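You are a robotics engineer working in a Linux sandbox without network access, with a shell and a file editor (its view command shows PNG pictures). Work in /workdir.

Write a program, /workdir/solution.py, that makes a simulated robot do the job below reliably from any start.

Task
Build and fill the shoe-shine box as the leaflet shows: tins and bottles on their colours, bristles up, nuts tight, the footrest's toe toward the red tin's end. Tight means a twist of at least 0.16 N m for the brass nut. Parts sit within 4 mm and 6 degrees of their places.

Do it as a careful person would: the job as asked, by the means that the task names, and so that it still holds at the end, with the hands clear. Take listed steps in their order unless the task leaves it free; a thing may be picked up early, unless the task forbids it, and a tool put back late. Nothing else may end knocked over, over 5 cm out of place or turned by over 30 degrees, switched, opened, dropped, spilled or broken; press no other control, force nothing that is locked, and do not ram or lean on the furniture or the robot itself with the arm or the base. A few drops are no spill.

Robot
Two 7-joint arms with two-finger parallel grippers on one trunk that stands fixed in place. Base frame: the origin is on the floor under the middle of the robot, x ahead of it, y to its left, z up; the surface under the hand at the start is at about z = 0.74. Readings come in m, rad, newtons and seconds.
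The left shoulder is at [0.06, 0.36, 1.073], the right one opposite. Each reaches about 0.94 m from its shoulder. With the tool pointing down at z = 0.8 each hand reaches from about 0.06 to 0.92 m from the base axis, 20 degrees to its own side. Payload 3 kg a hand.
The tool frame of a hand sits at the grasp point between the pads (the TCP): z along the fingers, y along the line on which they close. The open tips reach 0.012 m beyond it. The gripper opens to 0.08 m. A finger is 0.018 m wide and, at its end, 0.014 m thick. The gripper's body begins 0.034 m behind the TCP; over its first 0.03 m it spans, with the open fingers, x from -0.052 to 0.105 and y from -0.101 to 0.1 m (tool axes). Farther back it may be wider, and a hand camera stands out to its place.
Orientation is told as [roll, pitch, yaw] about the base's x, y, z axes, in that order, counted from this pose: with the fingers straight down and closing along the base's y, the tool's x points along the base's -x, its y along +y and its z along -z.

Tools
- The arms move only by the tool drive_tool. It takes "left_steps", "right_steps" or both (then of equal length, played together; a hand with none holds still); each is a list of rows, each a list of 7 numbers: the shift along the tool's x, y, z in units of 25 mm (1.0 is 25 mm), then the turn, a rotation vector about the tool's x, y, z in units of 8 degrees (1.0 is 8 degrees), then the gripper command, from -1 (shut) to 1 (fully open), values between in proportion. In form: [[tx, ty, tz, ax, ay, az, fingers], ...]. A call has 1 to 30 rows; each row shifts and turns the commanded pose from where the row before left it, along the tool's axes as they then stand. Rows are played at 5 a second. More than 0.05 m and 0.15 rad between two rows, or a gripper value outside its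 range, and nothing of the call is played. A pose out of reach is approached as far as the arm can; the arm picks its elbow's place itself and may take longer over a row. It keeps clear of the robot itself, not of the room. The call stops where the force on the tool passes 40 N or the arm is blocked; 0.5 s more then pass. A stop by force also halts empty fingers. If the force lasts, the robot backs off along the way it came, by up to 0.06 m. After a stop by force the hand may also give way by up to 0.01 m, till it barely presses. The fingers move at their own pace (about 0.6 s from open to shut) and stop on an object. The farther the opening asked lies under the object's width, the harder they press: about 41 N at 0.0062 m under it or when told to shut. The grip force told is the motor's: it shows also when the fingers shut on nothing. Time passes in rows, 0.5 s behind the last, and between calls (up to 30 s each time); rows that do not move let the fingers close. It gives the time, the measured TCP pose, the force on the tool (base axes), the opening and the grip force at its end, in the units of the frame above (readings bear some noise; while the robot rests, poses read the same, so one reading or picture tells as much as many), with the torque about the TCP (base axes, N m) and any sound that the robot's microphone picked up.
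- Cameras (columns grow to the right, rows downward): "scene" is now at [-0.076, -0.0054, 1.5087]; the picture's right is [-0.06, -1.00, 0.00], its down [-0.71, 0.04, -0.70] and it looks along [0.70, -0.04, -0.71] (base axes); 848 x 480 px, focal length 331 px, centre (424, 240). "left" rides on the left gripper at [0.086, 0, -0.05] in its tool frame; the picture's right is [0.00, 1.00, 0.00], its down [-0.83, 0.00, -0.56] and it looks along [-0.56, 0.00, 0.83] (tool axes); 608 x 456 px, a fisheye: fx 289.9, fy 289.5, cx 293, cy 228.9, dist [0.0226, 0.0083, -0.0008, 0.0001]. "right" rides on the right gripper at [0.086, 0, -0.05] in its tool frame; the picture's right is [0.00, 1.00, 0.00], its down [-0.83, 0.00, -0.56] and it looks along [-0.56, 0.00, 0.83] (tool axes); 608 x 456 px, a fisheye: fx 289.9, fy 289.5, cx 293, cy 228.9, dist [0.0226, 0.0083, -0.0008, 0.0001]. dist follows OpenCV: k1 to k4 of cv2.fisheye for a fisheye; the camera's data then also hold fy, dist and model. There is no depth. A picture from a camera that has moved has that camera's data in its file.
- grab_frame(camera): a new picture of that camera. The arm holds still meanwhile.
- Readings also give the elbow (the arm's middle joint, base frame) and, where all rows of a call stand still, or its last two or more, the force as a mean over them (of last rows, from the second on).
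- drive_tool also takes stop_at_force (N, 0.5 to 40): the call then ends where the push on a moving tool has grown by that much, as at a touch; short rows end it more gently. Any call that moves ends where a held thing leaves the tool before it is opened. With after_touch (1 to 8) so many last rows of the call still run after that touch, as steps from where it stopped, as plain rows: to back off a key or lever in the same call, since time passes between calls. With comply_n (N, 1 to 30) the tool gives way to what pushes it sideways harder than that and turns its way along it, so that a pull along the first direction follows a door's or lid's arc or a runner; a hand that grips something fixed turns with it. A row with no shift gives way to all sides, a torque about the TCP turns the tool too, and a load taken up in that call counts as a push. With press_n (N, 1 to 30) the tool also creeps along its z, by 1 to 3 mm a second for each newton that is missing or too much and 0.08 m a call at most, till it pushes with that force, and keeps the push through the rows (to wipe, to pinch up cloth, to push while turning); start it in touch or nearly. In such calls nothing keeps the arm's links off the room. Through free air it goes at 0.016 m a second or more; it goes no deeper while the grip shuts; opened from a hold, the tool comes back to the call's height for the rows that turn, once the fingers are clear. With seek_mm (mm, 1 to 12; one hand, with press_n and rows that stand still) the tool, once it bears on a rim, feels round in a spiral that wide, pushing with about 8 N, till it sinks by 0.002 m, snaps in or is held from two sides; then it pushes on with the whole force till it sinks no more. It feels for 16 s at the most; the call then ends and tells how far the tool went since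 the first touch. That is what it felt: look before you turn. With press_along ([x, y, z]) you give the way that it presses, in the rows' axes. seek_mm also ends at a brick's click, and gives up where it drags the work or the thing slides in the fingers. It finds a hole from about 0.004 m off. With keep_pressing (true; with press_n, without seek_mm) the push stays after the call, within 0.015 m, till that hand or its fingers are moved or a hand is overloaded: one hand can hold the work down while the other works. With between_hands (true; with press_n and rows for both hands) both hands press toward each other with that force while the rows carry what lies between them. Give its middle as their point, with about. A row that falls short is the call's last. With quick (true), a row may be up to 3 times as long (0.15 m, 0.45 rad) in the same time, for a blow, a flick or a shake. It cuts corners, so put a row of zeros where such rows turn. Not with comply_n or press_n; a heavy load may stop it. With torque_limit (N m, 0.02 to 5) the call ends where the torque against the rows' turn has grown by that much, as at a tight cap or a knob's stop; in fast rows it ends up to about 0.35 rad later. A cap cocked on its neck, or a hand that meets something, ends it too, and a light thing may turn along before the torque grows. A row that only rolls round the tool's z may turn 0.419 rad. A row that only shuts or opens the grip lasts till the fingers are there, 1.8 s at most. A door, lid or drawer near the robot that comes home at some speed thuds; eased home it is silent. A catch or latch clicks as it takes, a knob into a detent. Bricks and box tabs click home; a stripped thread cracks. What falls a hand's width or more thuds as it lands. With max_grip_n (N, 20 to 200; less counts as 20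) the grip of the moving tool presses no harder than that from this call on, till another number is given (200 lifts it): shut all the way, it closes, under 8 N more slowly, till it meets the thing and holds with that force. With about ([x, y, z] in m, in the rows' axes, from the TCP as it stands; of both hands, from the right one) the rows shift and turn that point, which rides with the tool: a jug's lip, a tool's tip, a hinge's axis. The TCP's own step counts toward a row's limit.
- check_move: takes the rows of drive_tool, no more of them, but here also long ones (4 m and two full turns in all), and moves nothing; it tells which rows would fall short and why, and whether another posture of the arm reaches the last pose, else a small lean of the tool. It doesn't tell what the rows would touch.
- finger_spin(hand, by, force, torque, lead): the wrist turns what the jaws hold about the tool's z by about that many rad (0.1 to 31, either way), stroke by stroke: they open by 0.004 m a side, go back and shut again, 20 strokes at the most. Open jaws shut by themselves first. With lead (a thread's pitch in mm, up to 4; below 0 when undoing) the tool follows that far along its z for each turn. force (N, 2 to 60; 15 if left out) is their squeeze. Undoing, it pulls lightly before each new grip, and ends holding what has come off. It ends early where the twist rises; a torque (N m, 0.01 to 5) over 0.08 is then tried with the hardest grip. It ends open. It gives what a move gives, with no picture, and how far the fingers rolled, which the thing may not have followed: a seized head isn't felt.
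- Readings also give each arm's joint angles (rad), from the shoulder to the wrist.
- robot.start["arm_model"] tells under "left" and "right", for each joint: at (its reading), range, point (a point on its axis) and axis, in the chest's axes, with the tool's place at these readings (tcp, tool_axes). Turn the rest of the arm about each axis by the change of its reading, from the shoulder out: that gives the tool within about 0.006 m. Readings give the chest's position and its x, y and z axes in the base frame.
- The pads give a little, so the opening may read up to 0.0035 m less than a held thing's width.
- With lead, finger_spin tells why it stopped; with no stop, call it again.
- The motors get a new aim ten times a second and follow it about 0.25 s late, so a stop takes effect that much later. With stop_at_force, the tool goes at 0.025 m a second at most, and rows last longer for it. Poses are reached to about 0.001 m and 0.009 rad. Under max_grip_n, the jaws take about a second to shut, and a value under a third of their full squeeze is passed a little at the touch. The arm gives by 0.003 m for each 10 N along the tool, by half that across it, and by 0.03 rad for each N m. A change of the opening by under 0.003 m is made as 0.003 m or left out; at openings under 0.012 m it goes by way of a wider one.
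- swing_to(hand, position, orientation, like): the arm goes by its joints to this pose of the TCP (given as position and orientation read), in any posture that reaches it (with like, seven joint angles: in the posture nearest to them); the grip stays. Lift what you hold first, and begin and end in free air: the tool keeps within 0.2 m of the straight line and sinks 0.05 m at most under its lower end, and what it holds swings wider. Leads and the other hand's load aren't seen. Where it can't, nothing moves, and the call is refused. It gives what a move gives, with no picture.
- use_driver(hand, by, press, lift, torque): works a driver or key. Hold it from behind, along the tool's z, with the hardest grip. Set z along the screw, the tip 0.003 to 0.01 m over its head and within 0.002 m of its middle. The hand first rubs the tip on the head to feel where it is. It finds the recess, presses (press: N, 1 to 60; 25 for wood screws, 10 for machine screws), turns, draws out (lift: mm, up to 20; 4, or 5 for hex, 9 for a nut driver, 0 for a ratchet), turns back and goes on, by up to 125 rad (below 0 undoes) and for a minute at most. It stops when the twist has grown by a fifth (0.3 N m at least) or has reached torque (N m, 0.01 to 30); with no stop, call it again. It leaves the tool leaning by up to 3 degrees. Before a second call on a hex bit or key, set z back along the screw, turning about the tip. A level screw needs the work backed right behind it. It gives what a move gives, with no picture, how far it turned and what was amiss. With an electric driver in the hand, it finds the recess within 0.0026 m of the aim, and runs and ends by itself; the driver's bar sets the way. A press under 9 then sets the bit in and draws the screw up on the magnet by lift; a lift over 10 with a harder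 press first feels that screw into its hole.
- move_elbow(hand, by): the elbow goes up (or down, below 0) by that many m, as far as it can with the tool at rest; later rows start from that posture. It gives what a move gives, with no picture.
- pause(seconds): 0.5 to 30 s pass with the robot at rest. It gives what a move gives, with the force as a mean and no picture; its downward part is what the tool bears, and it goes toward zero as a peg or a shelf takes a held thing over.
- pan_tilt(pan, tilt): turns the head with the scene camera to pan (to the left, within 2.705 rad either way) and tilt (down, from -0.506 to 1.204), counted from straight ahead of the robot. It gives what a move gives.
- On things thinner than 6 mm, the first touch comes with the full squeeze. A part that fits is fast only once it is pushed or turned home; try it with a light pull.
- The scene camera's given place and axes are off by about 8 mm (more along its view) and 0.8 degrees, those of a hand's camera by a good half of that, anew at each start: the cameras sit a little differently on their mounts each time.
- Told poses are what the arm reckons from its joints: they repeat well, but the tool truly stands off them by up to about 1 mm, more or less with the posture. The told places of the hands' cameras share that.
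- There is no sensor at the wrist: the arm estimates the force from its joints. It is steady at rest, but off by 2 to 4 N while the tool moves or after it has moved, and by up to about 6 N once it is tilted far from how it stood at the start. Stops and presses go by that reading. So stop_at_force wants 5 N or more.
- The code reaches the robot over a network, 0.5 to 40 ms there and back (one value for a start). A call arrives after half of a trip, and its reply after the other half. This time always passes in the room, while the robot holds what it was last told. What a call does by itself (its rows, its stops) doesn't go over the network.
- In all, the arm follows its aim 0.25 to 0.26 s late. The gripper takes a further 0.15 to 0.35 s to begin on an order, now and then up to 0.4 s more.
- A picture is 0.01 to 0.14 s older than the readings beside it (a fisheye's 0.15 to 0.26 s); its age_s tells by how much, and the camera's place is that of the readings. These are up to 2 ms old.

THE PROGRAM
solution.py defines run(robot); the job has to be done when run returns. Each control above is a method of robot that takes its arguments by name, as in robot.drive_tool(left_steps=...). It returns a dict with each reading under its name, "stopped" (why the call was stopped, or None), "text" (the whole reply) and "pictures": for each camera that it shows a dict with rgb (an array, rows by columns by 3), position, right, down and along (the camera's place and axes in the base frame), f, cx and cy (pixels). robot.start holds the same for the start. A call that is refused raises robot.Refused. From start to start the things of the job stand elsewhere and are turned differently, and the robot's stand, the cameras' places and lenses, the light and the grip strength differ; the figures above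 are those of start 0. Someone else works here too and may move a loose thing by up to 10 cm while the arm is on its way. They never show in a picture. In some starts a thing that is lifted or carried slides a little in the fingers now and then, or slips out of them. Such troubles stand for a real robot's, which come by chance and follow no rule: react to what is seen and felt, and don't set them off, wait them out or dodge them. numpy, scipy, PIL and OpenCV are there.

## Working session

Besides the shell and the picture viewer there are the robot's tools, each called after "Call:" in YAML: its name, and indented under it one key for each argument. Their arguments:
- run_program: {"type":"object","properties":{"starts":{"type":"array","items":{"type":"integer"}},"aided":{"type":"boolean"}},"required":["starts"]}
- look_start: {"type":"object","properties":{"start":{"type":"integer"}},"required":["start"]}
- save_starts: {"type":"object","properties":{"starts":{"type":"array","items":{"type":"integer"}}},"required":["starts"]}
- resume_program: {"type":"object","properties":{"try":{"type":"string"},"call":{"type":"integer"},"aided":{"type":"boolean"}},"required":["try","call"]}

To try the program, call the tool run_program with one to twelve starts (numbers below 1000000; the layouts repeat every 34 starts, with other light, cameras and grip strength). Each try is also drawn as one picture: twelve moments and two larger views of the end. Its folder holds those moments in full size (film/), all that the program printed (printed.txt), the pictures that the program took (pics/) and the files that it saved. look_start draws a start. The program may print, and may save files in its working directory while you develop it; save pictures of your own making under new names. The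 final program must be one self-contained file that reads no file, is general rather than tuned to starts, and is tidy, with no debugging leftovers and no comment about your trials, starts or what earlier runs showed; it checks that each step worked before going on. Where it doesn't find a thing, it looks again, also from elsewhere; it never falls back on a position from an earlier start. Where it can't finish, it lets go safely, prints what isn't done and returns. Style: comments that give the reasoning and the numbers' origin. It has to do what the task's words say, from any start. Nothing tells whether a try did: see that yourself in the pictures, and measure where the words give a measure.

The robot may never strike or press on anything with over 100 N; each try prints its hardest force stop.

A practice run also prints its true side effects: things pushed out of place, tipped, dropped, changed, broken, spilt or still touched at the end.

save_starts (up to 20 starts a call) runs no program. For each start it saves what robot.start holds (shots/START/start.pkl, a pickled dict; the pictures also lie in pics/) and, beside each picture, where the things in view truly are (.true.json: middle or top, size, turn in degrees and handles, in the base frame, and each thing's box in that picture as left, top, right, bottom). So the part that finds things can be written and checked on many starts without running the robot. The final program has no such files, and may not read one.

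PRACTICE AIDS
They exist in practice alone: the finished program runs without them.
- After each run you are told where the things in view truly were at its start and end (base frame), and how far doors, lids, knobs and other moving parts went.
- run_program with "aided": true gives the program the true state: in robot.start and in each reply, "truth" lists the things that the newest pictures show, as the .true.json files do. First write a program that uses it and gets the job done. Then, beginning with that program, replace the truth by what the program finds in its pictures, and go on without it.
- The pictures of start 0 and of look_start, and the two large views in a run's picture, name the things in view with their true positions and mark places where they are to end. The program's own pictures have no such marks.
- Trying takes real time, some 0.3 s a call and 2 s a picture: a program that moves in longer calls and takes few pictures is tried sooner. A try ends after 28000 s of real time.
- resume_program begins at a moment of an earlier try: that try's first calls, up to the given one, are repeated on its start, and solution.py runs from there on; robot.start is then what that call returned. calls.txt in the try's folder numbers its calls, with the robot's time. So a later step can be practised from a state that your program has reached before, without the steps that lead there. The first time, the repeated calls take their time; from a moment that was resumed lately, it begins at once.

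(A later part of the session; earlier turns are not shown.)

Call:
run_program:
  starts: [35,38,39]
  aided: true

```text
start 35: the program ran to its end; ended at 2157 s after 841 calls; force stops 0; side effects: none; picture: runs/027_start35/film.png
truly, at the start (base frame, m): side board middle [0.54, 0.26, 0.773], turned -90.0 degrees; end board middle [0.66, 0.215, 0.821], turned -90.0 degrees; side board middle [0.59, 0.26, 0.773], turned -90.0 degrees; end board middle [0.745, 0.315, 0.821], turned -90.0 degrees; pale divider middle [0.49, 0.26, 0.768], turned -90.0 degrees; small black polish tin middle [0.633, -0.233, 0.763], turned 93.0 degrees; small brown polish tin middle [0.587, -0.343, 0.763], turned -94.0 degrees; small red polish tin middle [0.554, -0.425, 0.763], turned 47.0 degrees; white lotion bottle middle [0.489, -0.224, 0.791], turned -162.0 degrees; blue lotion bottle middle [0.74, -0.305, 0.791], turned -90.0 degrees; round dauber middle [0.785, -0.444, 0.781], turned -113.0 degrees; buffing brush middle [0.74, -0.415, 0.768], turned -90.0 degrees; bridge board middle [0.495, -0.04, 0.769], turned -90.0 degrees; cast footrest middle [0.655, -0.381, 0.778], turned -90.0 degrees; brass nut middle [0.503, -0.346, 0.76], turned -131.0 degrees; brass nut middle [0.49, -0.44, 0.763], turned -90.0 degrees
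truly, at the end (base frame, m): side board middle [0.579, -0.041, 0.788], turned -90.0 degrees; end board middle [0.654, 0.088, 0.836], turned 180.0 degrees; side board middle [0.731, -0.039, 0.788], turned -90.0 degrees; end board middle [0.655, -0.167, 0.836], turned 180.0 degrees; pale divider middle [0.655, -0.039, 0.783], turned -90.0 degrees; small black polish tin middle [0.633, -0.233, 0.763], turned 93.0 degrees; small brown polish tin middle [0.587, -0.343, 0.763], turned -94.0 degrees; small red polish tin middle [0.619, -0.113, 0.778], turned -8.0 degrees; white lotion bottle middle [0.488, -0.224, 0.791], turned -153.0 degrees; blue lotion bottle middle [0.74, -0.305, 0.791], turned -90.0 degrees; round dauber middle [0.785, -0.444, 0.781], turned -113.0 degrees; buffing brush middle [0.692, -0.106, 0.783], turned -90.0 degrees; bridge board middle [0.654, -0.04, 0.884], turned -90.0 degrees; cast footrest middle [0.654, -0.043, 0.902], turned -90.0 degrees; brass nut middle [0.654, 0.088, 0.899], turned -115.0 degrees; brass nut middle [0.655, -0.167, 0.899], turned -94.0 degrees
Trying again: dropped for practice.
Trying again: the right arm was stopped: stopped in row 5 (right hand): the held thing left the tool; the commanded pose is now the measured one.
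Trying again: the right arm was stopped: stopped in row 1 (right hand): the held thing left the tool; the commanded pose is now the measured one.
Trying again: dropped for practice.
Trying again: the side board did not come up with the hand.
Trying again: the fingers shut to 0.0 mm on the side board.
Trying again: dropped for practice.
Trying again: dropped for practice.
Not done: brown tin, black tin, dauber, blue bottle, white bottle.

start 38: the program ran to its end; ended at 2539 s after 930 calls; force stops 0; side effects: none; picture: runs/027_start38/film.png
truly, at the start (base frame, m): side board middle [0.54, 0.16, 0.773], turned -90.0 degrees; end board middle [0.66, 0.115, 0.821], turned -90.0 degrees; side board middle [0.59, 0.16, 0.773], turned -90.0 degrees; end board middle [0.745, 0.215, 0.821], turned -90.0 degrees; pale divider middle [0.49, 0.16, 0.768], turned -90.0 degrees; small black polish tin middle [0.569, -0.329, 0.763], turned 83.0 degrees; small brown polish tin middle [0.565, -0.443, 0.763], turned -90.0 degrees; small red polish tin middle [0.565, -0.531, 0.763], turned -90.0 degrees; white lotion bottle middle [0.74, -0.345, 0.791], turned -90.0 degrees; blue lotion bottle middle [0.74, -0.405, 0.791], turned -90.0 degrees; round dauber middle [0.463, -0.371, 0.781], turned 118.0 degrees; buffing brush middle [0.754, -0.485, 0.768], turned 93.0 degrees; bridge board middle [0.495, -0.14, 0.769], turned -90.0 degrees; cast footrest middle [0.655, -0.481, 0.778], turned -90.0 degrees; brass nut middle [0.495, -0.418, 0.76], turned 98.0 degrees; brass nut middle [0.498, -0.514, 0.76], turned -134.0 degrees
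truly, at the end (base frame, m): side board middle [0.733, -0.14, 0.788], turned -90.0 degrees; end board middle [0.656, -0.012, 0.836], turned 0.0 degrees; side board middle [0.58, -0.14, 0.788], turned -90.0 degrees; end board middle [0.656, -0.268, 0.836], turned 180.0 degrees; pale divider middle [0.657, -0.14, 0.783], turned -90.0 degrees; small black polish tin middle [0.569, -0.329, 0.763], turned 83.0 degrees; small brown polish tin middle [0.737, -0.524, 0.763], turned 163.0 degrees; small red polish tin middle [0.62, -0.213, 0.778], turned -2.0 degrees; white lotion bottle middle [0.74, -0.345, 0.791], turned -90.0 degrees; blue lotion bottle middle [0.74, -0.405, 0.791], turned -90.0 degrees; round dauber middle [0.463, -0.371, 0.781], turned 118.0 degrees; buffing brush middle [0.659, -0.345, 0.766], turned 10.0 degrees; bridge board middle [0.656, -0.139, 0.884], turned -90.0 degrees; cast footrest middle [0.656, -0.141, 0.902], turned -90.0 degrees; brass nut middle [0.656, -0.012, 0.899], turned -136.0 degrees; brass nut middle [0.656, -0.268, 0.899], turned 52.0 degrees
Trying again: dropped for practice.
Trying again: dropped for practice.
Trying again: dropped for practice.
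Trying again: dropped for practice.
Trying again: the left arm was stopped: stopped in row 19 (left hand): the held thing left the tool; the commanded pose is now the measured one.
Trying again: the right arm was stopped: it fell short of its aim.
Not done: brown tin, black tin, brush, dauber, blue bottle, white bottle.

start 39: the program ran to its end; ended at 1614 s after 636 calls; force stops 0; side effects: none; picture: runs/027_start39/film.png
truly, at the start (base frame, m): side board middle [0.54, 0.26, 0.773], turned -90.0 degrees; end board middle [0.66, 0.215, 0.821], turned -90.0 degrees; side board middle [0.59, 0.26, 0.773], turned -90.0 degrees; end board middle [0.745, 0.315, 0.821], turned -90.0 degrees; pale divider middle [0.49, 0.26, 0.768], turned -90.0 degrees; small black polish tin middle [0.673, -0.254, 0.763], turned 115.0 degrees; small brown polish tin middle [0.565, -0.343, 0.763], turned -90.0 degrees; small red polish tin middle [0.559, -0.475, 0.763], turned -8.0 degrees; white lotion bottle middle [0.575, -0.253, 0.791], turned 157.0 degrees; blue lotion bottle middle [0.747, -0.322, 0.791], turned -146.0 degrees; round dauber middle [0.782, -0.242, 0.781], turned -20.0 degrees; buffing brush middle [0.755, -0.456, 0.768], turned -155.0 degrees; bridge board middle [0.495, -0.04, 0.769], turned -90.0 degrees; cast footrest middle [0.655, -0.381, 0.778], turned -90.0 degrees; brass nut middle [0.501, -0.318, 0.76], turned -153.0 degrees; brass nut middle [0.492, -0.419, 0.76], turned -93.0 degrees
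truly, at the end (base frame, m): side board middle [0.731, -0.039, 0.788], turned -90.0 degrees; end board middle [0.654, 0.088, 0.836], turned 180.0 degrees; side board middle [0.579, -0.041, 0.788], turned -90.0 degrees; end board middle [0.654, -0.168, 0.836], turned 180.0 degrees; pale divider middle [0.655, -0.039, 0.783], turned -90.0 degrees; small black polish tin middle [0.673, -0.254, 0.763], turned 115.0 degrees; small brown polish tin middle [0.565, -0.343, 0.763], turned -90.0 degrees; small red polish tin middle [0.618, -0.113, 0.778], turned 18.0 degrees; white lotion bottle middle [0.575, -0.253, 0.791], turned 157.0 degrees; blue lotion bottle middle [0.747, -0.322, 0.791], turned -146.0 degrees; round dauber middle [0.782, -0.242, 0.781], turned -20.0 degrees; buffing brush middle [0.692, -0.106, 0.783], turned -90.0 degrees; bridge board middle [0.654, -0.039, 0.884], turned -90.0 degrees; cast footrest middle [0.654, -0.041, 0.902], turned -90.0 degrees; brass nut middle [0.654, -0.168, 0.899], turned 124.0 degrees; brass nut middle [0.654, 0.088, 0.899], turned -81.0 degrees
Trying again: dropped for practice.
Trying again: dropped for practice.
Trying again: dropped for practice.
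Trying again: dropped for practice.
Not done: brown tin, black tin, dauber, blue bottle, white bottle.
```

```bash
cd /workdir/dev; cat lg.sh; grep -c . r0.txt r1.txt; grep FAIL r0.txt r1.txt | cut -c1-300; for s in 35 38 39; do echo == $s; grep -E "DROP|TROUBLE|carry|hand_over|drag|hunt|SKIP|NOTRAVEL|unwind|END" /workdir/runs/027_start$s/log.txt | cut -c1-170; done
```

```text
#!/bin/bash
# lg.sh run from to
awk -v a=${2:-0} -v b=${3:-99999} '$2>=a && $2<=b' /workdir/runs/$1/log.txt | sed -e "s/(\(right\|left\) hand): the force on the tool changed.*got\"//; s/, \"\(left\|right\) joints allow[^]]*\]//; s/{'stop_at_force': \([0-9]*\)} {'stopped': \"stopped in/F\1/; s/{'hand.*'force': 20}//; s/{'press_n[^}]*}/SEEK/; s/the twist at the wrist rose to the torque asked for/TWIST/; s/; the commanded pose is now the measured one//g; s/, 'stopped in row[^}]*}/}/; s/  */ /g; s/\[ /[/g" | cut -c1-${W:-170}
r0.txt:240
r1.txt:240
r0.txt:FAIL 0 4 brown tin | brown tin [-419, -157, -735] t87 y-17 | FLOOR 0s
r0.txt:FAIL 0 20 white bottle | white bottle [9, -95, 16] t93 y-36 | NONE white bottle 36s
r0.txt:FAIL 0 38 bridge | bridge [-106, 16, -6] t27 y-89 | NONE bridge 16s
r0.txt:FAIL 0 115 white bottle | white bottle [148, -99, -12] t90 y-0 | NONE white bottle 26s
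r1.txt:FAIL 1 14 dauber | dauber [106, -83, 1] t90 y6 | NONE dauber 38s
r1.txt:FAIL 1 20 white bottle | white bottle [155, -116, -12] t90 y180 | NONE white bottle 38s
r1.txt:FAIL 1 68 white bottle | white bottle [148, -106, -12] t90 y0 | NONE white bottle 33s
r1.txt:FAIL 1 114 white bottle | white bottle [249, -408, -12] t90 y-58 | NONE white bottle 20s
r1.txt:FAIL 1 159 blue bottle | blue bottle [130, -214, 1] t103 y-86 | NONE blue bottle 11s
r1.txt:FAIL 1 160 blue bottle | blue bottle [126, -216, 3] t104 y-91 | NONE blue bottle 12s
r1.txt:FAIL 1 163 white bottle | white bottle [161, -177, -12] t90 y-129 | NONE white bottle 15s
r1.txt:FAIL 1 211 white bottle | white bottle [229, -183, -12] t90 y-168 | NONE white bottle 24s
r1.txt:FAIL 1 227 end board | end board [99, 359, 7] t103 y-83 | NONE end board 6s
== 35
  41   70.1  carry red tin right c0.9 g[ 0.  0. 21.] l-0 place
  54  124.2  carry red tin right c0.8 g[ 0.  0. 21.] l-0 place
  61  139.6   DROP red tin 1.4 [-143.2 -245.5   62.9] t120.3 y-165.0
  66  149.1   TROUBLE carry dropped for practice
  69  154.8  hunt red tin 0.2700
  78  171.4  carry red tin left c1.3 g[ 0.  0. 23.] l-10 place
 107  231.2  carry brush right c1.4 g[ 0.  0. 17.] l10 place
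 122  264.4  carry brush right c1.4 g[ 0.  0. 17.] l10 place
 129  282.4   DROP brush 5.5 [-110.7 -380.    66.7] t121.5 y143.4
 130  283.8   TROUBLE carry the right arm was stopped: stopped in row 5 (right hand): the held thing left the tool; the commanded pose is now the measured one
 133  289.6  hunt brush 0.2700
 142  306.6  carry brush right c1.4 g[ 0.  0. 17.] l10 place
 155  360.1  carry brush right c1.3 g[ 0.  0. 17.] l10 place
 163  404.7    TROUBLE set_down the right arm was stopped: stopped in row 1 (right hand): the held thing left the tool; the commanded pose is now the measured one
 164  406.2   TROUBLE carry the right arm was stopped: stopped in row 1 (right hand): the held thing left the tool; the commanded pose is now the measured one
 167  411.9  hunt brush 0.2700
 176  429.1  carry brush right c1.4 g[ 0.  0. 17.] l10 place
 189  482.8  carry brush right c1.3 g[ 0.  0. 17.] l10 place
 217  561.2  carry divider right c0.3 g[ 0.  0. 24.] l-0 place
 225  582.4   DROP divider inf -
 251  620.2  carry side board right c0.4 g[ 0.  0. 28.] l-10 place
 259  639.5   DROP side board 4.2 [-115.  -249.8   15.1] t169.9 y-90.0
 267  658.8   TROUBLE carry dropped for practice
 270  664.5  hunt side board 0.2700
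 280  683.4  hunt nut 0.2700
 290  720.6  carry side board left c0.8 g[-45.   0.  28.] l-10 place
 337  816.0  carry side board right c6.0 g[90.   7.1 37.2] l-0 via [-42.3 324.4  -3.5] t52.1 y-130.1
 344  833.9   TROUBLE carry the side board did not come up with the hand
 347  839.6  hunt side board 0.2700
 365  889.1  carry side board right c3.8 g[-15.   10.3  21. ] l-180 via [-102.9  -14.7  137.4] t55.0 y171.9
 371  904.0   TROUBLE carry the fingers shut to 0.0 mm on the side board
 374  909.7  hunt side board 0.2700
 393  959.9  carry side board right c4.2 g[-15.   10.3  21. ] l-180 via [-104.5  -21.3  143.8] t67.2 y148.0
 401  975.5   hand_over side board right c4.2 g[-15.   10.3  21. ] l-180 via [-104.5  -21.3  143.8] t67.2 y148.0
 448 1053.6  carry end board left c0.5 g[30.  0. 96.] l10 place
 457 1074.3   DROP end board 0.0 [-175.   274.9   82.5] t170.0 y90.0
 464 1089.5   TROUBLE carry dropped for practice
 467 1095.0  hunt end board 0.2700
 477 1112.7  carry end board left c0.5 g[30.  0. 96.] l10 place
 517 1201.9  carry end board left c14.1 g[  0.   -7.3 122. ] l-180 via [-175.  305.  -14.] t0.0 y90.0
 553 1294.3  carry end board left c0.2 g[30.  0. 96.] l-0 place
 589 1358.5  carry bridge left c0.9 g[ 0.   0.  17.5] l-0 place
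 623 1417.3  carry nut right c1.2 g[ 0.  0. 15.] l-0 place
 633 1443.9   DROP nut 1.4 [-162.1 -250.    47. ] t120.0 y180.0
 638 1455.0   TROUBLE carry dropped for practice
 641 1460.5  hunt nut 0.2700
 661 1513.2  carry nut left c8.5 g[0. 0. 1.] l-165 via [-100.7    7.9  239.3] t84.7 y-169.5
 670 1541.3   hand_over nut left c8.5 g[0. 0. 1.] l-165 via [-100.7    7.9  239.3] t84.7 y-169.5
 741 1814.6  carry nut right c1.4 g[ 0.  0. 15.] l-0 place
 797 2067.8  carry footrest right c0.0 g[ 0.  0. 21.] l-0 place
 806 2090.3   DROP footrest inf -
 841 2157.4  END [('red tin', 4), ('brush', 8), ('side board', 4), ('side board', 8), ('end board', 3), ('end board', 3), ('nut', 4)] ['brown tin', 'black tin', 'dauber',
== 38
  41   70.0  carry red tin right c0.8 g[ 0.  0. 21.] l-0 place
  48  113.6   DROP red tin 1.5 [ -95.4 -367.9   62.9] t119.7 y-105.0
  53  123.8   TROUBLE carry dropped for practice
  56  129.4  hunt red tin 0.2700
  66  148.9  carry red tin right c0.8 g[ 0.  0. 21.] l-0 place
  95  203.9  carry brush right c0.6 g[ 0.  0. 17.] l-0 place
 109  235.4  carry brush right c0.7 g[ 0.  0. 17.] l-0 place
 117  250.7   DROP brush 2.9 [ -84.7 -399.3   56.5] t122.0 y-179.8
 123  263.0   TROUBLE carry dropped for practice
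 126  268.5  hunt brush 0.2700
 146  331.7  carry brown tin right c0.4 g[ 0.  0. 19.] l-0 via [  80. -385.  -14.] t0.0 y-30.0
 176  387.3  carry brush right c2.3 g[-0.   0.9 16. ] l-176 via [   7.8 -205.9    9.1] t95.6 y-170.0
 190  438.2  hunt brush 0.2700
 210  505.2  carry brush right c2.2 g[-0.   1.2 16. ] l-175 via [ -72.7 -380.3    9.5] t96.5 y-129.9
 223  553.6  hunt brush 0.2700
 243  614.5  carry brush right c2.2 g[-0.   0.9 16. ] l-174 via [   7.8 -220.9    9.2] t95.3 y-169.9
 255  657.0  hunt brush 0.2700
 275  721.6  SKIP brush
 275  721.6  carry divider right c0.3 g[ 0.  0. 24.] l-0 place
 282  738.8   DROP divider inf -
 309  779.8  carry side board right c0.0 g[ 0.  0. 28.] l-0 place
 318  802.8   DROP side board inf -
 347  848.7  carry side board left c0.7 g[-60.   0.  28.] l-0 place
 381  912.8  carry end board right c0.5 g[-30.   0. 103.] l-0 place
 391  937.2   DROP end board 0.0 [-175.   274.6   90. ] t180.0 y-90.0
 398  952.4   TROUBLE carry dropped for practice
 401  958.2  hunt end board 0.2700
 410  975.4  carry end board left c3.0 g[45.  0. 96.] l20 place
 452 1076.6  carry end board left c13.8 g[  0.   -7.3 122. ] l-180 via [-175.  305.  -14.] t0.0 y90.0
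 487 1170.0  carry end board right c0.2 g[30.  0. 96.] l-0 place
 521 1228.7  carry bridge right c1.0 g[ 0.   0.  17.5] l-0 place
 556 1288.0  carry nut right c1.3 g[ 0.  0. 17.] l-0 place
 566 1311.9   DROP nut 1.4 [-117.5 -377.8   47.2] t120.0 y-150.0
 571 1321.6   TROUBLE carry dropped for practice
 574 1327.1  hunt nut 0.2700
 594 1372.9  carry nut right c8.9 g[0. 0. 1.] l-180 via [-101.9   -7.8  280.5] t93.7 y160.0
 601 1390.1   hand_over nut right c8.9 g[0. 0. 1.] l-180 via [-101.9   -7.8  280.5] t93.7 y160.0
 623 1435.1    TROUBLE set_down the left arm was stopped: stopped in row 19 (left hand): the held thing left the tool; the commanded pose is now the measured one
 624 1436.6   TROUBLE carry the left arm was stopped: stopped in row 19 (left hand): the held thing left the tool; the commanded pose is now the measured one
 627 1442.4  hunt nut 0.2700
 646 1488.9  carry nut left c4.4 g[-5.  0. 12.] l-70 via [-122.  -25.   -1.] t90.0 y116.6
 687 1567.6  carry nut left c8.6 g[-5.  0. 17.] l-50 place
 783 1989.7  carry nut right c1.2 g[ 0.  0. 15.] l-0 place
 843 2317.8  carry footrest right c0.0 g[ 0.  0. 21.] l-0 place
 852 2341.2   DROP footrest 3.4 [ -52.5 -326.9   69.3] t122.0 y90.0
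 857 2354.7   TROUBLE carry the right arm was stopped: it fell short of its aim
 860 2357.8   unwind
 863 2373.8  hunt footrest 0.2700
 883 2440.6  carry footrest right c13.5 g[-33.   0.  40.] l-0 place
 930 2538.6  END [('red tin', 3), ('brush', 14), ('end board', 3), ('end board', 3), ('nut', 10), ('footrest', 4)] ['brown tin', 'black tin', 'brush', 'dauber', 'blue bot
== 39
  41   68.7  carry red tin right c0.8 g[ 0.  0. 21.] l-0 place
  48  111.4   DROP red tin 1.4 [-164.7 -187.4   63.5] t119.9 y-75.0
  53  122.6   TROUBLE carry dropped for practice
  56  128.5  hunt red tin 0.2700
  66  147.7  carry red tin left c0.9 g[ 0.  0. 21.] l-0 place
  90  199.7  carry brush right c0.6 g[ 0.  0. 17.] l-0 place
  99  223.2   DROP brush 6.0 [ -89.9 -394.7   66.3] t122.0 y-134.9
 105  234.2   TROUBLE carry dropped for practice
 108  239.9  hunt brush 0.2700
 118  259.0  carry brush right c0.9 g[ 0.  0. 17.] l-0 place
 153  343.4  carry divider right c0.3 g[ 0.  0. 24.] l-0 place
 161  365.0   DROP divider inf -
 181  395.8  carry side board right c0.3 g[ 0.  0. 28.] l-10 place
 190  417.7   DROP side board inf -
 217  462.7  carry side board left c0.7 g[-45.   0.  28.] l-10 place
 252  528.1  carry end board left c0.5 g[30.  0. 96.] l10 place
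 260  546.8   DROP end board 0.0 [-175.   274.3   82.7] t170.0 y90.0
 267  562.0   TROUBLE carry dropped for practice
 270  567.7  hunt end board 0.2700
 280  585.5  carry end board left c0.5 g[30.  0. 96.] l10 place
 324  681.9  carry end board left c14.1 g[  0.   -7.3 122. ] l-180 via [-175.  305.  -14.] t0.0 y90.0
 359  777.1  carry end board left c0.2 g[30.  0. 96.] l-0 place
 394  841.0  carry bridge left c0.9 g[ 0.  0. 20.] l-0 place
 424  894.9  carry nut right c1.4 g[ 0.  0. 15.] l-0 place
 435  921.1   DROP nut 1.4 [-175.  -222.1   47.3] t119.9 y-90.0
 440  932.2   TROUBLE carry dropped for practice
 443  937.7  hunt nut 0.2700
 462  985.3  carry nut left c8.3 g[0. 0. 1.] l-165 via [-100.7    7.9  239.3] t84.7 y-169.5
 471 1014.6   hand_over nut left c8.3 g[0. 0. 1.] l-165 via [-100.7    7.9  239.3] t84.7 y-169.5
 538 1280.9  carry nut right c1.4 g[ 0.  0. 15.] l-0 place
 592 1525.4  carry footrest right c0.0 g[ 0.  0. 21.] l-0 place
 601 1547.7   DROP footrest inf -
 636 1614.4  END [('red tin', 3), ('brush', 3), ('end board', 3), ('end board', 3), ('nut', 4)] ['brown tin', 'black tin', 'dauber', 'blue bottle', 'white bottle']
```

```bash
cd /workdir/dev; ls -lt *.txt | head; grep -c . o0.txt o1.txt late0.txt late1.txt; grep FAIL o0.txt o1.txt late0.txt late1.txt | cut -c1-200; W=200 ./lg.sh 027_start38 260 730
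```

```text
-rw-r--r-- 1 agent agent 18195 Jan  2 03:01 r1.txt
-rw-r--r-- 1 agent agent 17686 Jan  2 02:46 r0.txt
-rw-r--r-- 1 agent agent  4633 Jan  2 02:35 reg21.txt
-rw-r--r-- 1 agent agent  2852 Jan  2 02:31 o1.txt
-rw-r--r-- 1 agent agent  1552 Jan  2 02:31 o0.txt
-rw-r--r-- 1 agent agent  5076 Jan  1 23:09 late1.txt
-rw-r--r-- 1 agent agent 12556 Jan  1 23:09 late0.txt
o0.txt:10
o1.txt:20
late0.txt:158
late1.txt:66
late0.txt:FAIL 0 38 bridge | bridge [-43, 1, 124] t180 y-90 | brid:l4R>[-40, 260] brid:l6R>[-40, -190] brid:r6R>[-115, -265] brid:r4R>[-55, -280] brid:r6R>[-25, 260] brid:r9R>[-40, -190] brid:r6R>[-40
late0.txt:FAIL 0 41 nut | nut [-38, -91, 28] t51 y161 | NONE nut 53s
late0.txt:FAIL 0 43 nut | nut [-43, 64, 21] t0 y-92 | NONE nut 5s
late0.txt:FAIL 0 44 nut | nut [-24, 44, 7] t51 y-129 | NONE nut 29s
late0.txt:FAIL 0 46 footrest | footrest [-14, -224, -3] t59 y-92 | foot:r3R>[89, -248] foot:r3R>[-47, -285] foot:r3R>[89, -248] foot:r3R>[-47, -285] foot:r3R>[89, -248] foot:r3R>[-47, -285] foot:r3R>[
late0.txt:FAIL 0 73 side board | dauber [41, -1, 10] t51 y81; side board [161, 36, -23] t65 y90 | daub:l2 NONE side board 21s
late0.txt:FAIL 0 84 bridge | bridge [-112, 3, 0] t180 y-90 | NONE bridge 10s
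late0.txt:FAIL 0 85 bridge | bridge [-112, 1, -14] t0 y-90 | NONE bridge 1s
late0.txt:FAIL 0 86 bridge | bridge [42, 1, 124] t180 y-90 | brid:l3R>[-40, 260] brid:l4R>[-40, 350] brid:l5R>[-100, -250] nut:r1>[-10, -205] brid:r4R>[-40, -265] brid:r4R>[-115, -250] brid:r4R>[-40, 
late0.txt:FAIL 0 88 nut | nut [-21, -163, -14] t0 y54 | NONE nut 15s
late0.txt:FAIL 0 107 brush | brush [8, -106, 32] t113 y49 | brus:r2R>[-28, -215] brus:r3R>[-69, -310] brus:r3R>[-24, -205] brus:r2R>[-73, -320] brus:r2R>[-24, -205] brus:r2R>[-73, -320] brus:r2R>[-24,
late0.txt:FAIL 0 117 divider | divider [21, 21, 29] t153 y86 | NONE divider 18s
late0.txt:FAIL 0 121 side board | side board [159, 35, -21] t68 y87 | NONE side board 20s
late0.txt:FAIL 0 122 side board | side board [160, 9, -21] t68 y93 | NONE side board 19s
late0.txt:FAIL 0 134 bridge | bridge [-105, 2, -6] t26 y90 | NONE bridge 11s
late0.txt:FAIL 0 135 nut | nut [-43, -104, 20] t77 y116 | NONE nut 63s
late0.txt:FAIL 0 138 nut | nut [-33, 74, 21] t0 y-55 | NONE nut 5s
late0.txt:FAIL 0 139 nut | nut [-37, 35, 13] t14 y71 | NONE nut 10s
late0.txt:FAIL 0 141 footrest | footrest [-34, 2, 47] t180 y-78 | NONE footrest 6s
late0.txt:FAIL 0 143 footrest | footrest [-27, 14, 47] t180 y-93 | NONE footrest 3s
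late1.txt:FAIL 1 12 dauber | dauber [152, -43, -14] t94 y168 | NONE dauber 137s
late1.txt:FAIL 1 15 blue bottle | blue bottle [148, -1, -12] t90 y178 | NONE blue bottle 139s
late1.txt:FAIL 1 17 blue bottle | blue bottle [149, 103, -12] t90 y-174 | NONE blue bottle 143s
late1.txt:FAIL 1 19 white bottle | white bottle [148, -35, -12] t90 y-0 | NONE white bottle 169s
late1.txt:FAIL 1 28 side board | side board [-113, 111, 28] t180 y-89 | side:r1R>[-25, -220] side:r0R>[80, -265] side:r0R>[-70, -280] side:r0R>[95, -280] side:r0R>[-70, -280] side:r0R>[80, -265] side:
late1.txt:FAIL 1 33 end board | end board [35, 231, 5] t83 y-39 | NONE end board 13s
late1.txt:FAIL 1 34 end board | end board [62, 271, 21] t106 y-62 | NONE end board 12s
late1.txt:FAIL 1 41 nut | nut [-36, -101, 15] t98 y112 | NONE nut 69s
late1.txt:FAIL 1 42 nut | nut [-7, -40, 8] t56 y153 | NONE nut 28s
late1.txt:FAIL 1 43 nut | nut [-55, 37, 13] t90 y80 | NONE nut 36s
late1.txt:FAIL 1 44 nut | nut [-33, 26, 17] t82 y77 | NONE nut 37s
late1.txt:FAIL 1 62 dauber | dauber [11, -48, 11] t88 y72 | NONE dauber 126s
late1.txt:FAIL 1 64 blue bottle | blue bottle [148, -9, -12] t90 y-180 | NONE blue bottle 105s
 123 263.0 TROUBLE carry dropped for practice
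 123 263.0 free right
 126 268.5 hunt brush 0.2700
 126 268.5 review [-85.1 -398.4 0. ] 0.1450 0.2700
 129 274.3 look 27 right gap 80.0 q7 -38 model -38 bend 62 q56 [-10. 64.] elb [-132. 33. 31.] miss 0.3 0.4
 132 279.6 look 28 right gap 80.0 q7 -119 model -123 bend 72 q56 [-21. 84.] elb [-103. -1. -11.] miss 0.6 0.4
 136 287.9 look 29 right gap 80.0 q7 34 model 29 bend 28 q56 [-22. 31.] elb [-163. 24. 75.] miss 1.8 0.2
 136 287.9 base [-1.1 0.3 -0.3] [0.4 -0.2 0.4]
 136 287.9 refit brown tin 0.62 d[0.8 1.7 0. ] a0.1 err[-0.8 -0.2 0.3] T0 Y-90.0
 136 287.9 refit nut 0.84 d[-0. 0.1 0. ] a0.0 err[-1. -0.2 0. ] T0 Y98.0
 136 287.9 refit nut 0.82 d[0.7 0.4 -0.1] a0.0 err[-1.1 -0.4 0. ] T0 Y-134.0
 136 287.9 refit footrest 0.80 d[-0.2 1. -0.5] a0.3 err[-1.1 -0.8 -1.2] T0 Y-90.0
 136 287.9 found brush [-83.1 -361.3 1.2] t94.9 y-177.0 0.64 err[-1. -0.2 -0.1] T95 Y3.0
 136 287.9 search took 12 leaflet [166.8 59.3 -21.4] t0.2 y-2.7
 136 287.9 review [-84. -345.2 -0.1] 0.0700 0.1900
 139 317.4 look 30 right gap 80.0 q7 -51 model -55 bend 44 q56 [-19. 47.] elb [-107. -2. 67.] miss 0.8 0.0
 142 322.8 look 31 right gap 80.0 q7 40 model 36 bend 21 q56 [-23. 24.] elb [-109. 16. 85.] miss 1.1 0.3
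 146 331.7 look 32 right gap 80.0 q7 -127 model -134 bend 48 q56 [-33. 61.] elb [-95. -27. 71.] miss 1.4 0.1
 146 331.7 base [-1. -0. -0.1] [0.8 0.1 0.4]
 146 331.7 refit brown tin 0.66 d[-0.2 -0.2 0.1] a0.1 err[-1. -0.4 0.3] T0 Y-90.0
 146 331.7 refit brush 0.66 d[-0.3 -0.4 -0.3] a0.9 err[-1.2 -0.6 -0.5] T95 Y3.0
 146 331.7 carry brown tin right c0.4 g[0. 0. 19.] l-0 via [80. -385. -14.] t0.0 y-30.0
 149 341.5 look 33 right gap 62.0 q7 -83 model -86 bend 26 q56 [-5. 26.] elb [-74. 0. 89.] miss 1.1 0.1
 149 341.5 refit brown tin 0.70 d[0.2 -1.1 -0. ] a0.1 err[-0.9 -1.5 0.3] T0 Y-90.0
 149 341.5 refit black tin 0.70 d[-0.1 -0.5 0. ] a0.0 err[-0.9 -0.3 0.2] T0 Y83.0
 149 341.5 refit dauber 0.68 d[0.2 -0.4 -0. ] a0.0 err[-0.6 -0.8 -0.7] T0 Y118.0
 149 341.5 refit nut 0.63 d[0.6 -0.8 0. ] a0.0 err[-0.4 -1. 0. ] T0 Y98.0
 149 341.5 refit nut 0.47 d[0.5 0.2 -0. ] a0.0 err[-0.6 -0.2 0. ] T0 Y-134.0
 149 341.5 refit footrest 0.69 d[0.2 0.2 0.6] a0.5 err[-1. -0.6 -0.6] T0 Y-90.0
 154 350.4 set_down right [80. -385. -14.] t0.0 y-30.0 None
 155 355.8 side 0.3s [-24.1 -143.5 198.9] t135.0 y157.8
 159 367.2 look 34 right gap 50.4 q7 9 model 16 bend 45 q56 [12. 45.] elb [-58. 49. -13.] miss 0.6 0.4
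 159 367.2 base -
 161 368.3 look 35 left gap 80.0 q7 -12 model -12 bend 22 q56 [36. 36.] elb [-53. 51. -102.] miss 1.2 0.2
 161 368.3 base [-3.8 -1.1 -1.3] [0.2 1.2 -1.6]
 161 368.3 hold brown tin 2 0.50 [-2.8 -0.1 1. ] [0.1 -1.4 0. ] before err[-3.6 1.4 -0. ] after err[-1.1 -0.2 -1.1] T1 Y163.0
 161 368.3 lower right [80. -385. -14.] t0.0 y-30.0 0.0160 False
 169 382.0 -> -0.0005
 174 386.2 look 36 right gap 57.4 q7 9 model 16 bend 48 q56 [12. 48.] elb [-63. 48. -13.] miss 0.7 0.1
 174 386.2 base -
 176 387.3 look 37 left gap 80.0 q7 -12 model -12 bend 23 q56 [36. 36.] elb [-54. 51. -102.] miss 1.1 0.2
 176 387.3 base [-3.8 -1.1 -1.2] [0.1 1.2 -1.7]
 176 387.3 refit brown tin 0.60 d[-0.5 -0. 0. ] a0.0 err[-1.4 -0.4 0.3] T0 Y163.0
 176 387.3 carry brush right c2.3 g[-0. 0.9 16. ] l-176 via [7.8 -205.9 9.1] t95.6 y-170.0
 181 418.6 look 38 right gap 44.4 q7 -22 model -17 bend 27 q56 [6. 27.] elb [-65. 33. 84.] miss 0.9 0.3
 181 418.6 refit brush 0.56 d[1.8 0.2 1.5] a5.5 err[0.6 -0.3 1. ] T95 Y3.0
 181 418.6 refit nut 0.73 d[-0.9 0.4 0. ] a0.0 err[-1.4 -0.6 0.1] T0 Y98.0
 181 418.6 refit nut 0.64 d[-0.9 1. 0.4] a0.0 err[-1.5 0.8 0.4] T0 Y-134.0
 181 418.6 refit footrest 0.56 d[0. 0.1 -0.2] a0.2 err[-0.9 -0.5 -0.8] T0 Y-90.0
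 186 430.0 free right
 188 433.8 * drive_tool F7 row 9 } [-1.2, -0.5, 1.9] 0.033
 190 438.2 hunt brush 0.2700
 190 438.2 review [4.5 -190. 0. ] 0.1450 0.2700
 193 442.6 look 39 right gap 80.0 q7 -45 model -47 bend 65 q56 [-12. 68.] elb [-120. -21. 2.] miss 2.2 0.5
 196 447.9 look 40 right gap 80.0 q7 53 model 51 bend 40 q56 [-17. 42.] elb [-138. -25. 49.] miss 1.6 0.5
 200 456.8 look 41 right gap 80.0 q7 -126 model -131 bend 70 q56 [-27. 89.] elb [-84. -46. -53.] miss 1.1 0.3
 200 456.8 base [-0.5 -0.5 -0.1] [0.1 -0.7 0.2]
 200 456.8 refit black tin 0.79 d[0.3 -0.5 -0. ] a0.1 err[-0.6 -0.8 0.2] T0 Y83.0
 200 456.8 refit white bottle 0.77 d[1.1 -0.1 -0. ] a0.1 err[-0.4 -0.6 -0.6] T0 Y-90.0
 200 456.8 refit blue bottle 0.79 d[0.7 1.2 -0. ] a0.2 err[-0.5 -0.5 -0.6] T0 Y-90.0
 200 456.8 found brush [6.4 -206.3 1.1] t96.6 y-169.3 0.69 err[-0.5 -1.5 -0.8] T95 Y10.0
 200 456.8 search took 9 leaflet [166.8 59.3 -21.4] t0.2 y-2.7
 200 456.8 review [3.5 -190.5 -0.8] 0.0700 0.1900
 203 491.0 look 42 right gap 80.0 q7 -44 model -45 bend 57 q56 [-12. 59.] elb [-93. -17. 16.] miss 0.6 0.7
 206 496.3 look 43 right gap 80.0 q7 47 model 50 bend 32 q56 [-11. 34.] elb [-104. 13. 50.] miss 0.8 0.4
 210 505.2 look 44 right gap 80.0 q7 -122 model -128 bend 64 q56 [-28. 77.] elb [-76. -47. 3.] miss 0.8 0.6
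 210 505.2 base [-0.3 -0.5 0. ] [0.3 -0.6 -0.3]
 210 505.2 refit brush 0.64 d[0.1 0.3 0.4] a0.6 err[-0.4 -1.2 -0.4] T95 Y10.0
 210 505.2 carry brush right c2.2 g[-0. 1.2 16. ] l-175 via [-72.7 -380.3 9.5] t96.5 y-129.9
 214 533.7 look 45 right gap 44.0 q7 -12 model -8 bend 34 q56 [6. 34.] elb [-71. 14. 51.] miss 0.4 0.2
 214 533.7 refit brush 0.55 d[1.3 0.2 0.5] a3.6 err[0.9 -1. 0.1] T95 Y10.0
 214 533.7 refit black tin 0.74 d[-0.1 0.4 -0. ] a0.0 err[-0.7 -0.4 0.2] T0 Y83.0
 214 533.7 refit white bottle 0.65 d[-1.2 0.4 0. ] a0.1 err[-1.6 -0.2 -0.6] T0 Y-90.0
 214 533.7 refit blue bottle 0.66 d[0.2 -0.1 0. ] a0.0 err[-0.3 -0.6 -0.6] T0 Y-90.0
 219 545.7 free right
 221 549.6 * drive_tool F7 row 9 } [-1.8, 0.9, 3.1] 0.033
 223 553.6 hunt brush 0.2700
 223 553.6 review [-84.4 -370.4 -0. ] 0.1450 0.2700
 226 557.0 look 46 right gap 79.9 q7 -37 model -37 bend 63 q56 [-7. 64.] elb [-133. 35. 33.] miss 0.8 0.4
 229 562.3 look 47 right gap 79.9 q7 -119 model -121 bend 73 q56 [-17. 85.] elb [-104. 5. -9.] miss 1.4 0.3
 233 570.6 look 48 right gap 79.9 q7 38 model 32 bend 30 q56 [-23. 32.] elb [-167. 12. 75.] miss 1.0 0.1
 233 570.6 base [-1.1 0.2 -0.2] [0.1 -0.2 0.5]
 233 570.6 refit dauber 0.72 d[-0.5 0.7 -0.1] a0.0 err[-1.1 -0.1 -0.8] T0 Y118.0
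 233 570.6 refit nut 0.87 d[0.6 0.3 -0.1] a0.0 err[-0.8 -0.3 0. ] T0 Y98.0
 233 570.6 refit nut 0.85 d[0.6 -1. -0.4] a0.0 err[-0.9 -0.2 0. ] T0 Y-134.0
 233 570.6 refit footrest 0.81 d[-0.1 -0.4 -0.3] a0.5 err[-1. -0.9 -1.1] T0 Y-90.0
 233 570.6 found brush [-73.4 -382.1 0.9] t94.4 y-129.9 0.66 err[-0.8 0.3 -0.4] T95 Y50.0
 233 570.6 search took 9 leaflet [166.8 59.3 -21.4] t0.2 y-2.7
 233 570.6 review [-85.8 -371.7 -0.4] 0.0700 0.1900
 236 600.8 look 49 right gap 79.9 q7 -36 model -35 bend 54 q56 [-8. 55.] elb [-99. 29. 48.] miss 1.0 0.1
 239 606.2 look 50 right gap 79.9 q7 -115 model -119 bend 66 q56 [-20. 73.] elb [-92. -6. 36.] miss 1.3 0.2
 243 614.5 look 51 right gap 79.9 q7 34 model 32 bend 21 q56 [-19. 23.] elb [-105. 29. 84.] miss 1.0 0.3
 243 614.5 base [-1.2 0.3 -0. ] [1.4 0.5 0.7]
 243 614.5 refit brush 0.64 d[0.5 -0.4 0.1] a0.9 err[-0.3 -0.1 -0.3] T95 Y50.0
 243 614.5 carry brush right c2.2 g[-0. 0.9 16. ] l-174 via [7.8 -220.9 9.2] t95.3 y-169.9
 246 637.0 look 52 right gap 43.9 q7 -65 model -67 bend 28 q56 [-3. 28.] elb [-71. 12. 82.] miss 0.8 0.2
 246 637.0 refit brush 0.67 d[0.9 0.9 0.9] a5.1 err[0.6 0.9 0.6] T95 Y50.0
 246 637.0 refit nut 0.62 d[-0.2 -1.1 0. ] a0.0 err[-1. -1.4 0. ] T0 Y98.0
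 246 637.0 refit nut 0.71 d[-0.1 -0.6 0. ] a0.0 err[-1. -0.8 0. ] T0 Y-134.0
 246 637.0 refit footrest 0.63 d[0.1 0.2 0.3] a0.3 err[-1. -0.7 -0.7] T0 Y-90.0
 251 649.1 free right
 253 653.0 * drive_tool F7 row 9 } [-0.2, 1.0, 3.6] 0.033
 255 657.0 hunt brush 0.2700
 255 657.0 review [5.3 -205.1 0. ] 0.1450 0.2700
 258 661.4 look 53 right gap 80.0 q7 -44 model -47 bend 64 q56 [-15. 67.] elb [-119. -29. 4.] miss 1.1 0.5
 261 666.7 look 54 right gap 80.0 q7 53 model 50 bend 39 q56 [-19. 42.] elb [-139. -28. 50.] miss 0.6 0.2
 265 675.6 look 55 right gap 80.0 q7 -125 model -132 bend 70 q56 [-30. 90.] elb [-84. -53. -51.] miss 0.9 0.4
 265 675.6 base [-0.7 -0.4 0.1] [0.2 -0.6 0. ]
 265 675.6 refit black tin 0.78 d[0.2 -0.2 0.1] a0.1 err[-0.4 -0.7 0.2] T0 Y83.0
 265 675.6 refit white bottle 0.78 d[1. -0.2 -0. ] a0.1 err[-0.6 -0.4 -0.6] T0 Y-90.0
 265 675.6 refit blue bottle 0.82 d[-0.4 0.3 0. ] a0.1 err[-0.7 -0.3 -0.6] T0 Y-90.0
 265 675.6 refit footrest 0.80 d[0.2 -0.4 -0.7] a0.3 err[-0.7 -1.1 -1.4] T0 Y-90.0
 265 675.6 found brush [6.4 -221.4 1.3] t97.1 y-169.6 0.69 err[-0.5 -0.6 -0.7] T95 Y10.0
 265 675.6 search took 8 leaflet [166.8 59.3 -21.4] t0.2 y-2.7
 265 675.6 review [3.5 -205.6 -0.7] 0.0700 0.1900
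 268 707.2 look 56 right gap 80.0 q7 -42 model -45 bend 56 q56 [-16. 59.] elb [-92. -28. 18.] miss 1.0 0.4
 271 712.6 look 57 right gap 80.0 q7 48 model 49 bend 32 q56 [-15. 34.] elb [-102. 2. 53.] miss 0.7 0.2
 275 721.6 look 58 right gap 80.0 q7 -121 model -129 bend 63 q56 [-30. 77.] elb [-75. -55. 3.] miss 1.1 0.6
 275 721.6 base [-0.8 -0.1 0. ] [1.1 -0.5 0.3]
 275 721.6 refit brush 0.64 d[-0.2 0.1 -0. ] a0.8 err[-0.8 -0.5 -0.8] T95 Y10.0
 275 721.6 SKIP brush
 275 721.6 carry divider right c0.3 g[0. 0. 24.] l-0 place
```

```bash
cd /workdir/dev; cat st.py lib.py; grep " brush |" r0.txt r1.txt | grep -v "t0 " | cut -c1-160 | head -40
```

```text
# load a logged state: A, sc = state(run, n)
from lib import *
class Fake:
    Refused=RuntimeError
    def __init__(s,start): s.start=start
def state(run,n=None):
    fs=sorted(glob.glob('/workdir/runs/%s/v_*.pkl'%run)); d=pickle.load(open(fs[-1] if n is None else '/workdir/runs/%s/v_%03d.pkl'%(run,n),'rb'))
    start=pickle.load(open('/workdir/shots/0/start.pkl','rb'))
    A=[Arm(Fake(dict(start)),s) for s in('right','left')]; A[0].other,A[1].other=A[::-1]
    for a in A:
        a.box=d['box']; P=a.box@a.park; a.reading={**a.reading,a.side+'_position':P[:3,3].tolist(),a.side+'_orientation':[0,0,0]}; a.told_aim=a.told
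        a.reading[a.side+'_elbow']=carry(a.box,a.balls(a.pose)[-1]).tolist()
    sc=Scene(); sc.base.pose=d['base']; sc.leaflet.pose=d['leaflet']
    for t,(k,p,pl) in zip(sc.things,d['things']): t.pose=p
    sc.take_stock(); sc.take_stock()
    return A,sc,d
def ps(T): return '-' if T is None else '%s t%.1f y%.1f'%((T[:3,3]*1000).round(),tilt(T)/DEG,heading(T[:2,0])/DEG)
import glob, os, pickle, sys, time
for _f in sorted(glob.glob('/workdir/dev/src/[0-8]*.py')):
    exec(compile(open(_f).read(), _f, 'exec'))
from vis0 import load, sheet
from explib import rot_of
np.set_printoptions(suppress=True, linewidth=200, precision=3)
def overlay(view, items, zoom=3, crop=None, others=(), gamma=0.7, size=None):
    pts=[Sighting(view,s,T,others,3) for s,T in items]
    allp=np.vstack([p.pixels for p in pts])
    if crop is None:
        if len(allp)==0: return np.zeros((10,10,3),np.uint8)
        lo=allp.min(0)-12; hi=allp.max(0)+12
    else: lo,hi=np.array(crop[:2],float),np.array(crop[2:],float)
    if size:
        c=(lo+hi)/2; zoom=min(size[0]/(hi-lo)[0],size[1]/(hi-lo)[1]); lo=c-np.array(size)/zoom/2; hi=c+np.array(size)/zoom/2
    w,h=np.round((hi-lo)*zoom).astype(int)
    A=np.array([[zoom,0,-lo[0]*zoom],[0,zoom,-lo[1]*zoom]])
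    im=cv2.warpAffine(view.rgb,A,(int(w),int(h)),flags=cv2.INTER_CUBIC)
    im=(255*(np.clip(im,0,255)/255)**gamma).astype(np.uint8)
    for p in pts:
        for q,s in zip(p.pixels,p.silhouette):
            cv2.circle(im,tuple(np.round((q-lo)*zoom*16).astype(int).tolist()),20,(0,255,0) if s else (0,255,255),-1,cv2.LINE_AA,4)
    return im
def d6(d): return frame(d[:3],d[3:6])

def shapefit(build, par, free, obs, blur=(2,1.5,1.1,0.8,0.7,0.7), psd=2.0, verbose=True, maxpts=None):
    """obs: list of dict(view, key, T, others); blocks: obs with the same key share a pose nudge (sd given), same mkey share a mount nudge"""
    global spread, SKIN_STEP, circle
    sp0, ss0, ci0 = spread, SKIN_STEP, circle
    SKIN_STEP=1.0
    rec=[]
    def sp_rec(a,b,step):
        o=sp0(a,b,step); rec.append(len(o)); return o
    def ci_rec(r,x=0.,y=0.):
        o=ci0(r,x,y); rec.append(len(o)); return o
    def sp_play(a,b,step):
        n=next(it); return a+(b-a)*((np.arange(n)+.5)/n)[:,None]
    def ci_play(r,x=0.,y=0.):
        n=next(it); an=np.arange(n)*2*np.pi/n; return np.c_[np.cos(an),np.sin(an)]*r*(1+(np.pi/n)**2/3)+(x,y)
    par=dict(par); p0=dict(par)
    keys={}
    for o in obs:
        for k in ('key','mkey'):
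            if o.get(k) is not None: keys.setdefault(o[k],len(keys))
    nf=len(free); N=nf+6*len(keys); acc=np.zeros(N); sd=np.full(N,float(psd))
    for o in obs:
        if o.get('key') is not None: i=nf+6*keys[o['key']]; sd[i:i+6]=o['sd']
        if o.get('mkey') is not None: i=nf+6*keys[o['mkey']]; sd[i:i+6]=o['msd']
    for near in blur:
        rec.clear(); spread,circle=sp_rec,ci_rec; S=build(**par); D=[]
        for k in free:
            it=iter(rec); spread,circle=sp_play,ci_play
            D.append((build(**{**par,k:par[k]+0.01}).edges[:,:3]-S.edges[:,:3])/0.01)
        spread,circle=sp0,ci0
        look={}
        for i,e in enumerate(S.edges): look[e[:3].tobytes()]=i
        Js=[];O=[];C=[];W=[]
        for o in obs:
            v=o['view']; s=Sighting(v,S,o['T'],o.get('others',()),round(2.5*near+1))
            if len(s.points)==0: continue
            idx=np.array([look[p.tobytes()] for p in s.points]); L=inverse(v.pose)@o['T']
            J=np.zeros((len(idx),N),np.float32)
            for j in range(nf): J[:,j]=np.sum((v.pixels(carry(L,s.points+D[j][idx]*0.01))-s.pixels)*s.normals,1)/0.01
            for j,e in enumerate(np.eye(6)*1e-5):
                if o.get('key') is not None: J[:,nf+6*keys[o['key']]+j]=s.moved(inverse(v.pose)@nudged(o['T'],e[:3],e[3:]))/1e-5
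                if o.get('mkey') is not None: J[:,nf+6*keys[o['mkey']]+j]=s.moved(inverse(d6(e))@L)/1e-5
            Js.append(J*sd.astype(np.float32));O.append(s.offsets);C.append(s.clarity);W.append(s.weights)
        import scipy.sparse as sps
        J=sps.vstack([sps.csr_matrix(j) for j in Js]).astype(float).tocsr();O=np.vstack(O);C=np.vstack(C);W=np.concatenate(W); ch=np.zeros(N)
        for _ in range(15):
            m=O-(J@ch)[:,None]; pull=C*np.exp(-.5*(m/near)**2); pull*=(W/(pull.sum(1)+.25))[:,None]
            A=(J.T@J.multiply((pull.sum(1)/(4*near**2))[:,None])).toarray()+np.eye(N)
            ch=np.linalg.solve(A,J.T@(pull*O).sum(1)/(4*near**2)-acc)
        acc+=ch; d=ch*sd
        for j,k in enumerate(free): par[k]+=d[j]
        done=set()
        for o in obs:
            if o.get('key') is not None and id(o['T']) not in done:
                done.add(id(o['T'])); e=d[nf+6*keys[o['key']]:][:6]; o['T'][:]=nudged(o['T'],e[:3],e[3:])
            if o.get('mkey') is not None and id(o['view'].mount) not in done:
                done.add(id(o['view'].mount)); o['view'].mount[:]=o['view'].mount@d6(d[nf+6*keys[o['mkey']]:][:6])
    err=np.sqrt(np.diag(np.linalg.inv(A)))*sd
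    SKIN_STEP=ss0
    if verbose:
        print('support',np.average((C*np.exp(-.5*m**2)).max(1),weights=W).round(3),' '.join(f'{k}={par[k]:.2f}({err[j]:.2f})' for j,k in enumerate(free)))
    return par
def toolpose(d,h): 
    T=np.eye(4); T[:3,:3]=rot_of(d['reading'][h+'_orientation']); T[:3,3]=d['reading'][h+'_position']; return T
def crude_hand(d,h):
    g=d['reading'][h+'_finger_gap']*500
    return [(Shape(block(-11,11,g-1,g+18,-12,13),block(-11,11,g+3,g+27,-36,-10),block(-11,11,-g+1,-g-18,-12,13),block(-11,11,-g-3,-g-27,-36,-10),block(-24,24,-103,103,-105,-32)),toolpose(d,h))]
RUNS=['007_start6','007_start12']+['009_start%d'%i for i in (0,7,10,17,18,23,24,25)]+['010_start%d'%i for i in (2,9,16,22,30,33)]
def truth(run):
    from lay import things
    return things(int(run.split('start')[1])%34)
def truebase(run):
    c=[t for t in truth(run) if t['name']=='bridge board'][0]['centre']; return shift(c[0]+.16,c[1],.766)
def getview(run,name,M):
    d=load(run,name); h='left' if name[0] in 'lr' and not name.startswith('right') else 'right'
    v=View(d['pic'],M,crude_hand(d,h)); v.tool=toolpose(d,h); v.gap=d['reading'][h+'_finger_gap']; return v
NAMES={'small black polish tin':'black tin','small brown polish tin':'brown tin','small red polish tin':'red tin','white lotion bottle':'white bottle','blue lotion bottle':'blue bottle','round dauber':'dauber','buffing brush':'brush','bridge board':'bridge','cast footrest':'footrest','brass nut':'nut','pale divider':'divider','side board':'side board','end board':'end board'}
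def calib(run,h='right'): return pickle.load(open('/workdir/dev/cal.pkl','rb'))[run,h]
def tpose(t,run,h='right'):
    B,_=calib(run,h); S=SHAPES[NAMES[t['name']]]
    return B@inverse(truebase(run))@frame(t['centre'],(0,0,t['yaw']*DEG))@frame(-S.centre)
def logged(f):
    d=pickle.load(open(f,'rb')); v=View.__new__(View); v.__dict__.update(d['view'])
    v.rgb=cv2.imdecode(d['png'],1).astype(np.float32); v.__dict__.pop('evidence',None)
    v.smooth=cv2.GaussianBlur(v.rgb,(0,0),.7); v.slopes=[cv2.Sobel(v.smooth,cv2.CV_32F,*a,scale=1/8) for a in ((1,0),(0,1))]
    v.in_front=[(hand_shape(round(d["gap"]*1000)),d['tool'])]; return v,d
def scene_of(d):
    sc=Scene(); sc.base.pose=d['base']; sc.leaflet.pose=d['leaflet']
    for t,(k,T,p) in zip(sc.things,d['things']): t.pose=T
    sc.take_stock(); return sc
def true_of(d,kind,near):
    c=[(carry(inverse(d['B']),t['centre']),t) for t in d['truth'] or [] if NAMES.get(t['name'])==kind]
    return min(c,key=lambda e:np.linalg.norm(e[0]-near)) if c else (None,None)
def vf(run,n): return '/workdir/runs/%s/v_%03d.pkl'%(run,n)
r0.txt:ok   0 11 brush | brush [57, -184, 1] t97 y-68 | daub:r3>[-125, -368] brus:r2R>[-24, -205] brus:r8H>[-97, -8] brus:r4 30s
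r0.txt:ok   0 58 brush | brush [-14, -216, 1] t97 y40 | brus:r3R>[-67, -204] brus:r9H>[-112, -8] brus:r1 27s
r1.txt:ok   1 59 brush | brush [62, -358, 35] t131 y-172 | brus:r8H 1s
```

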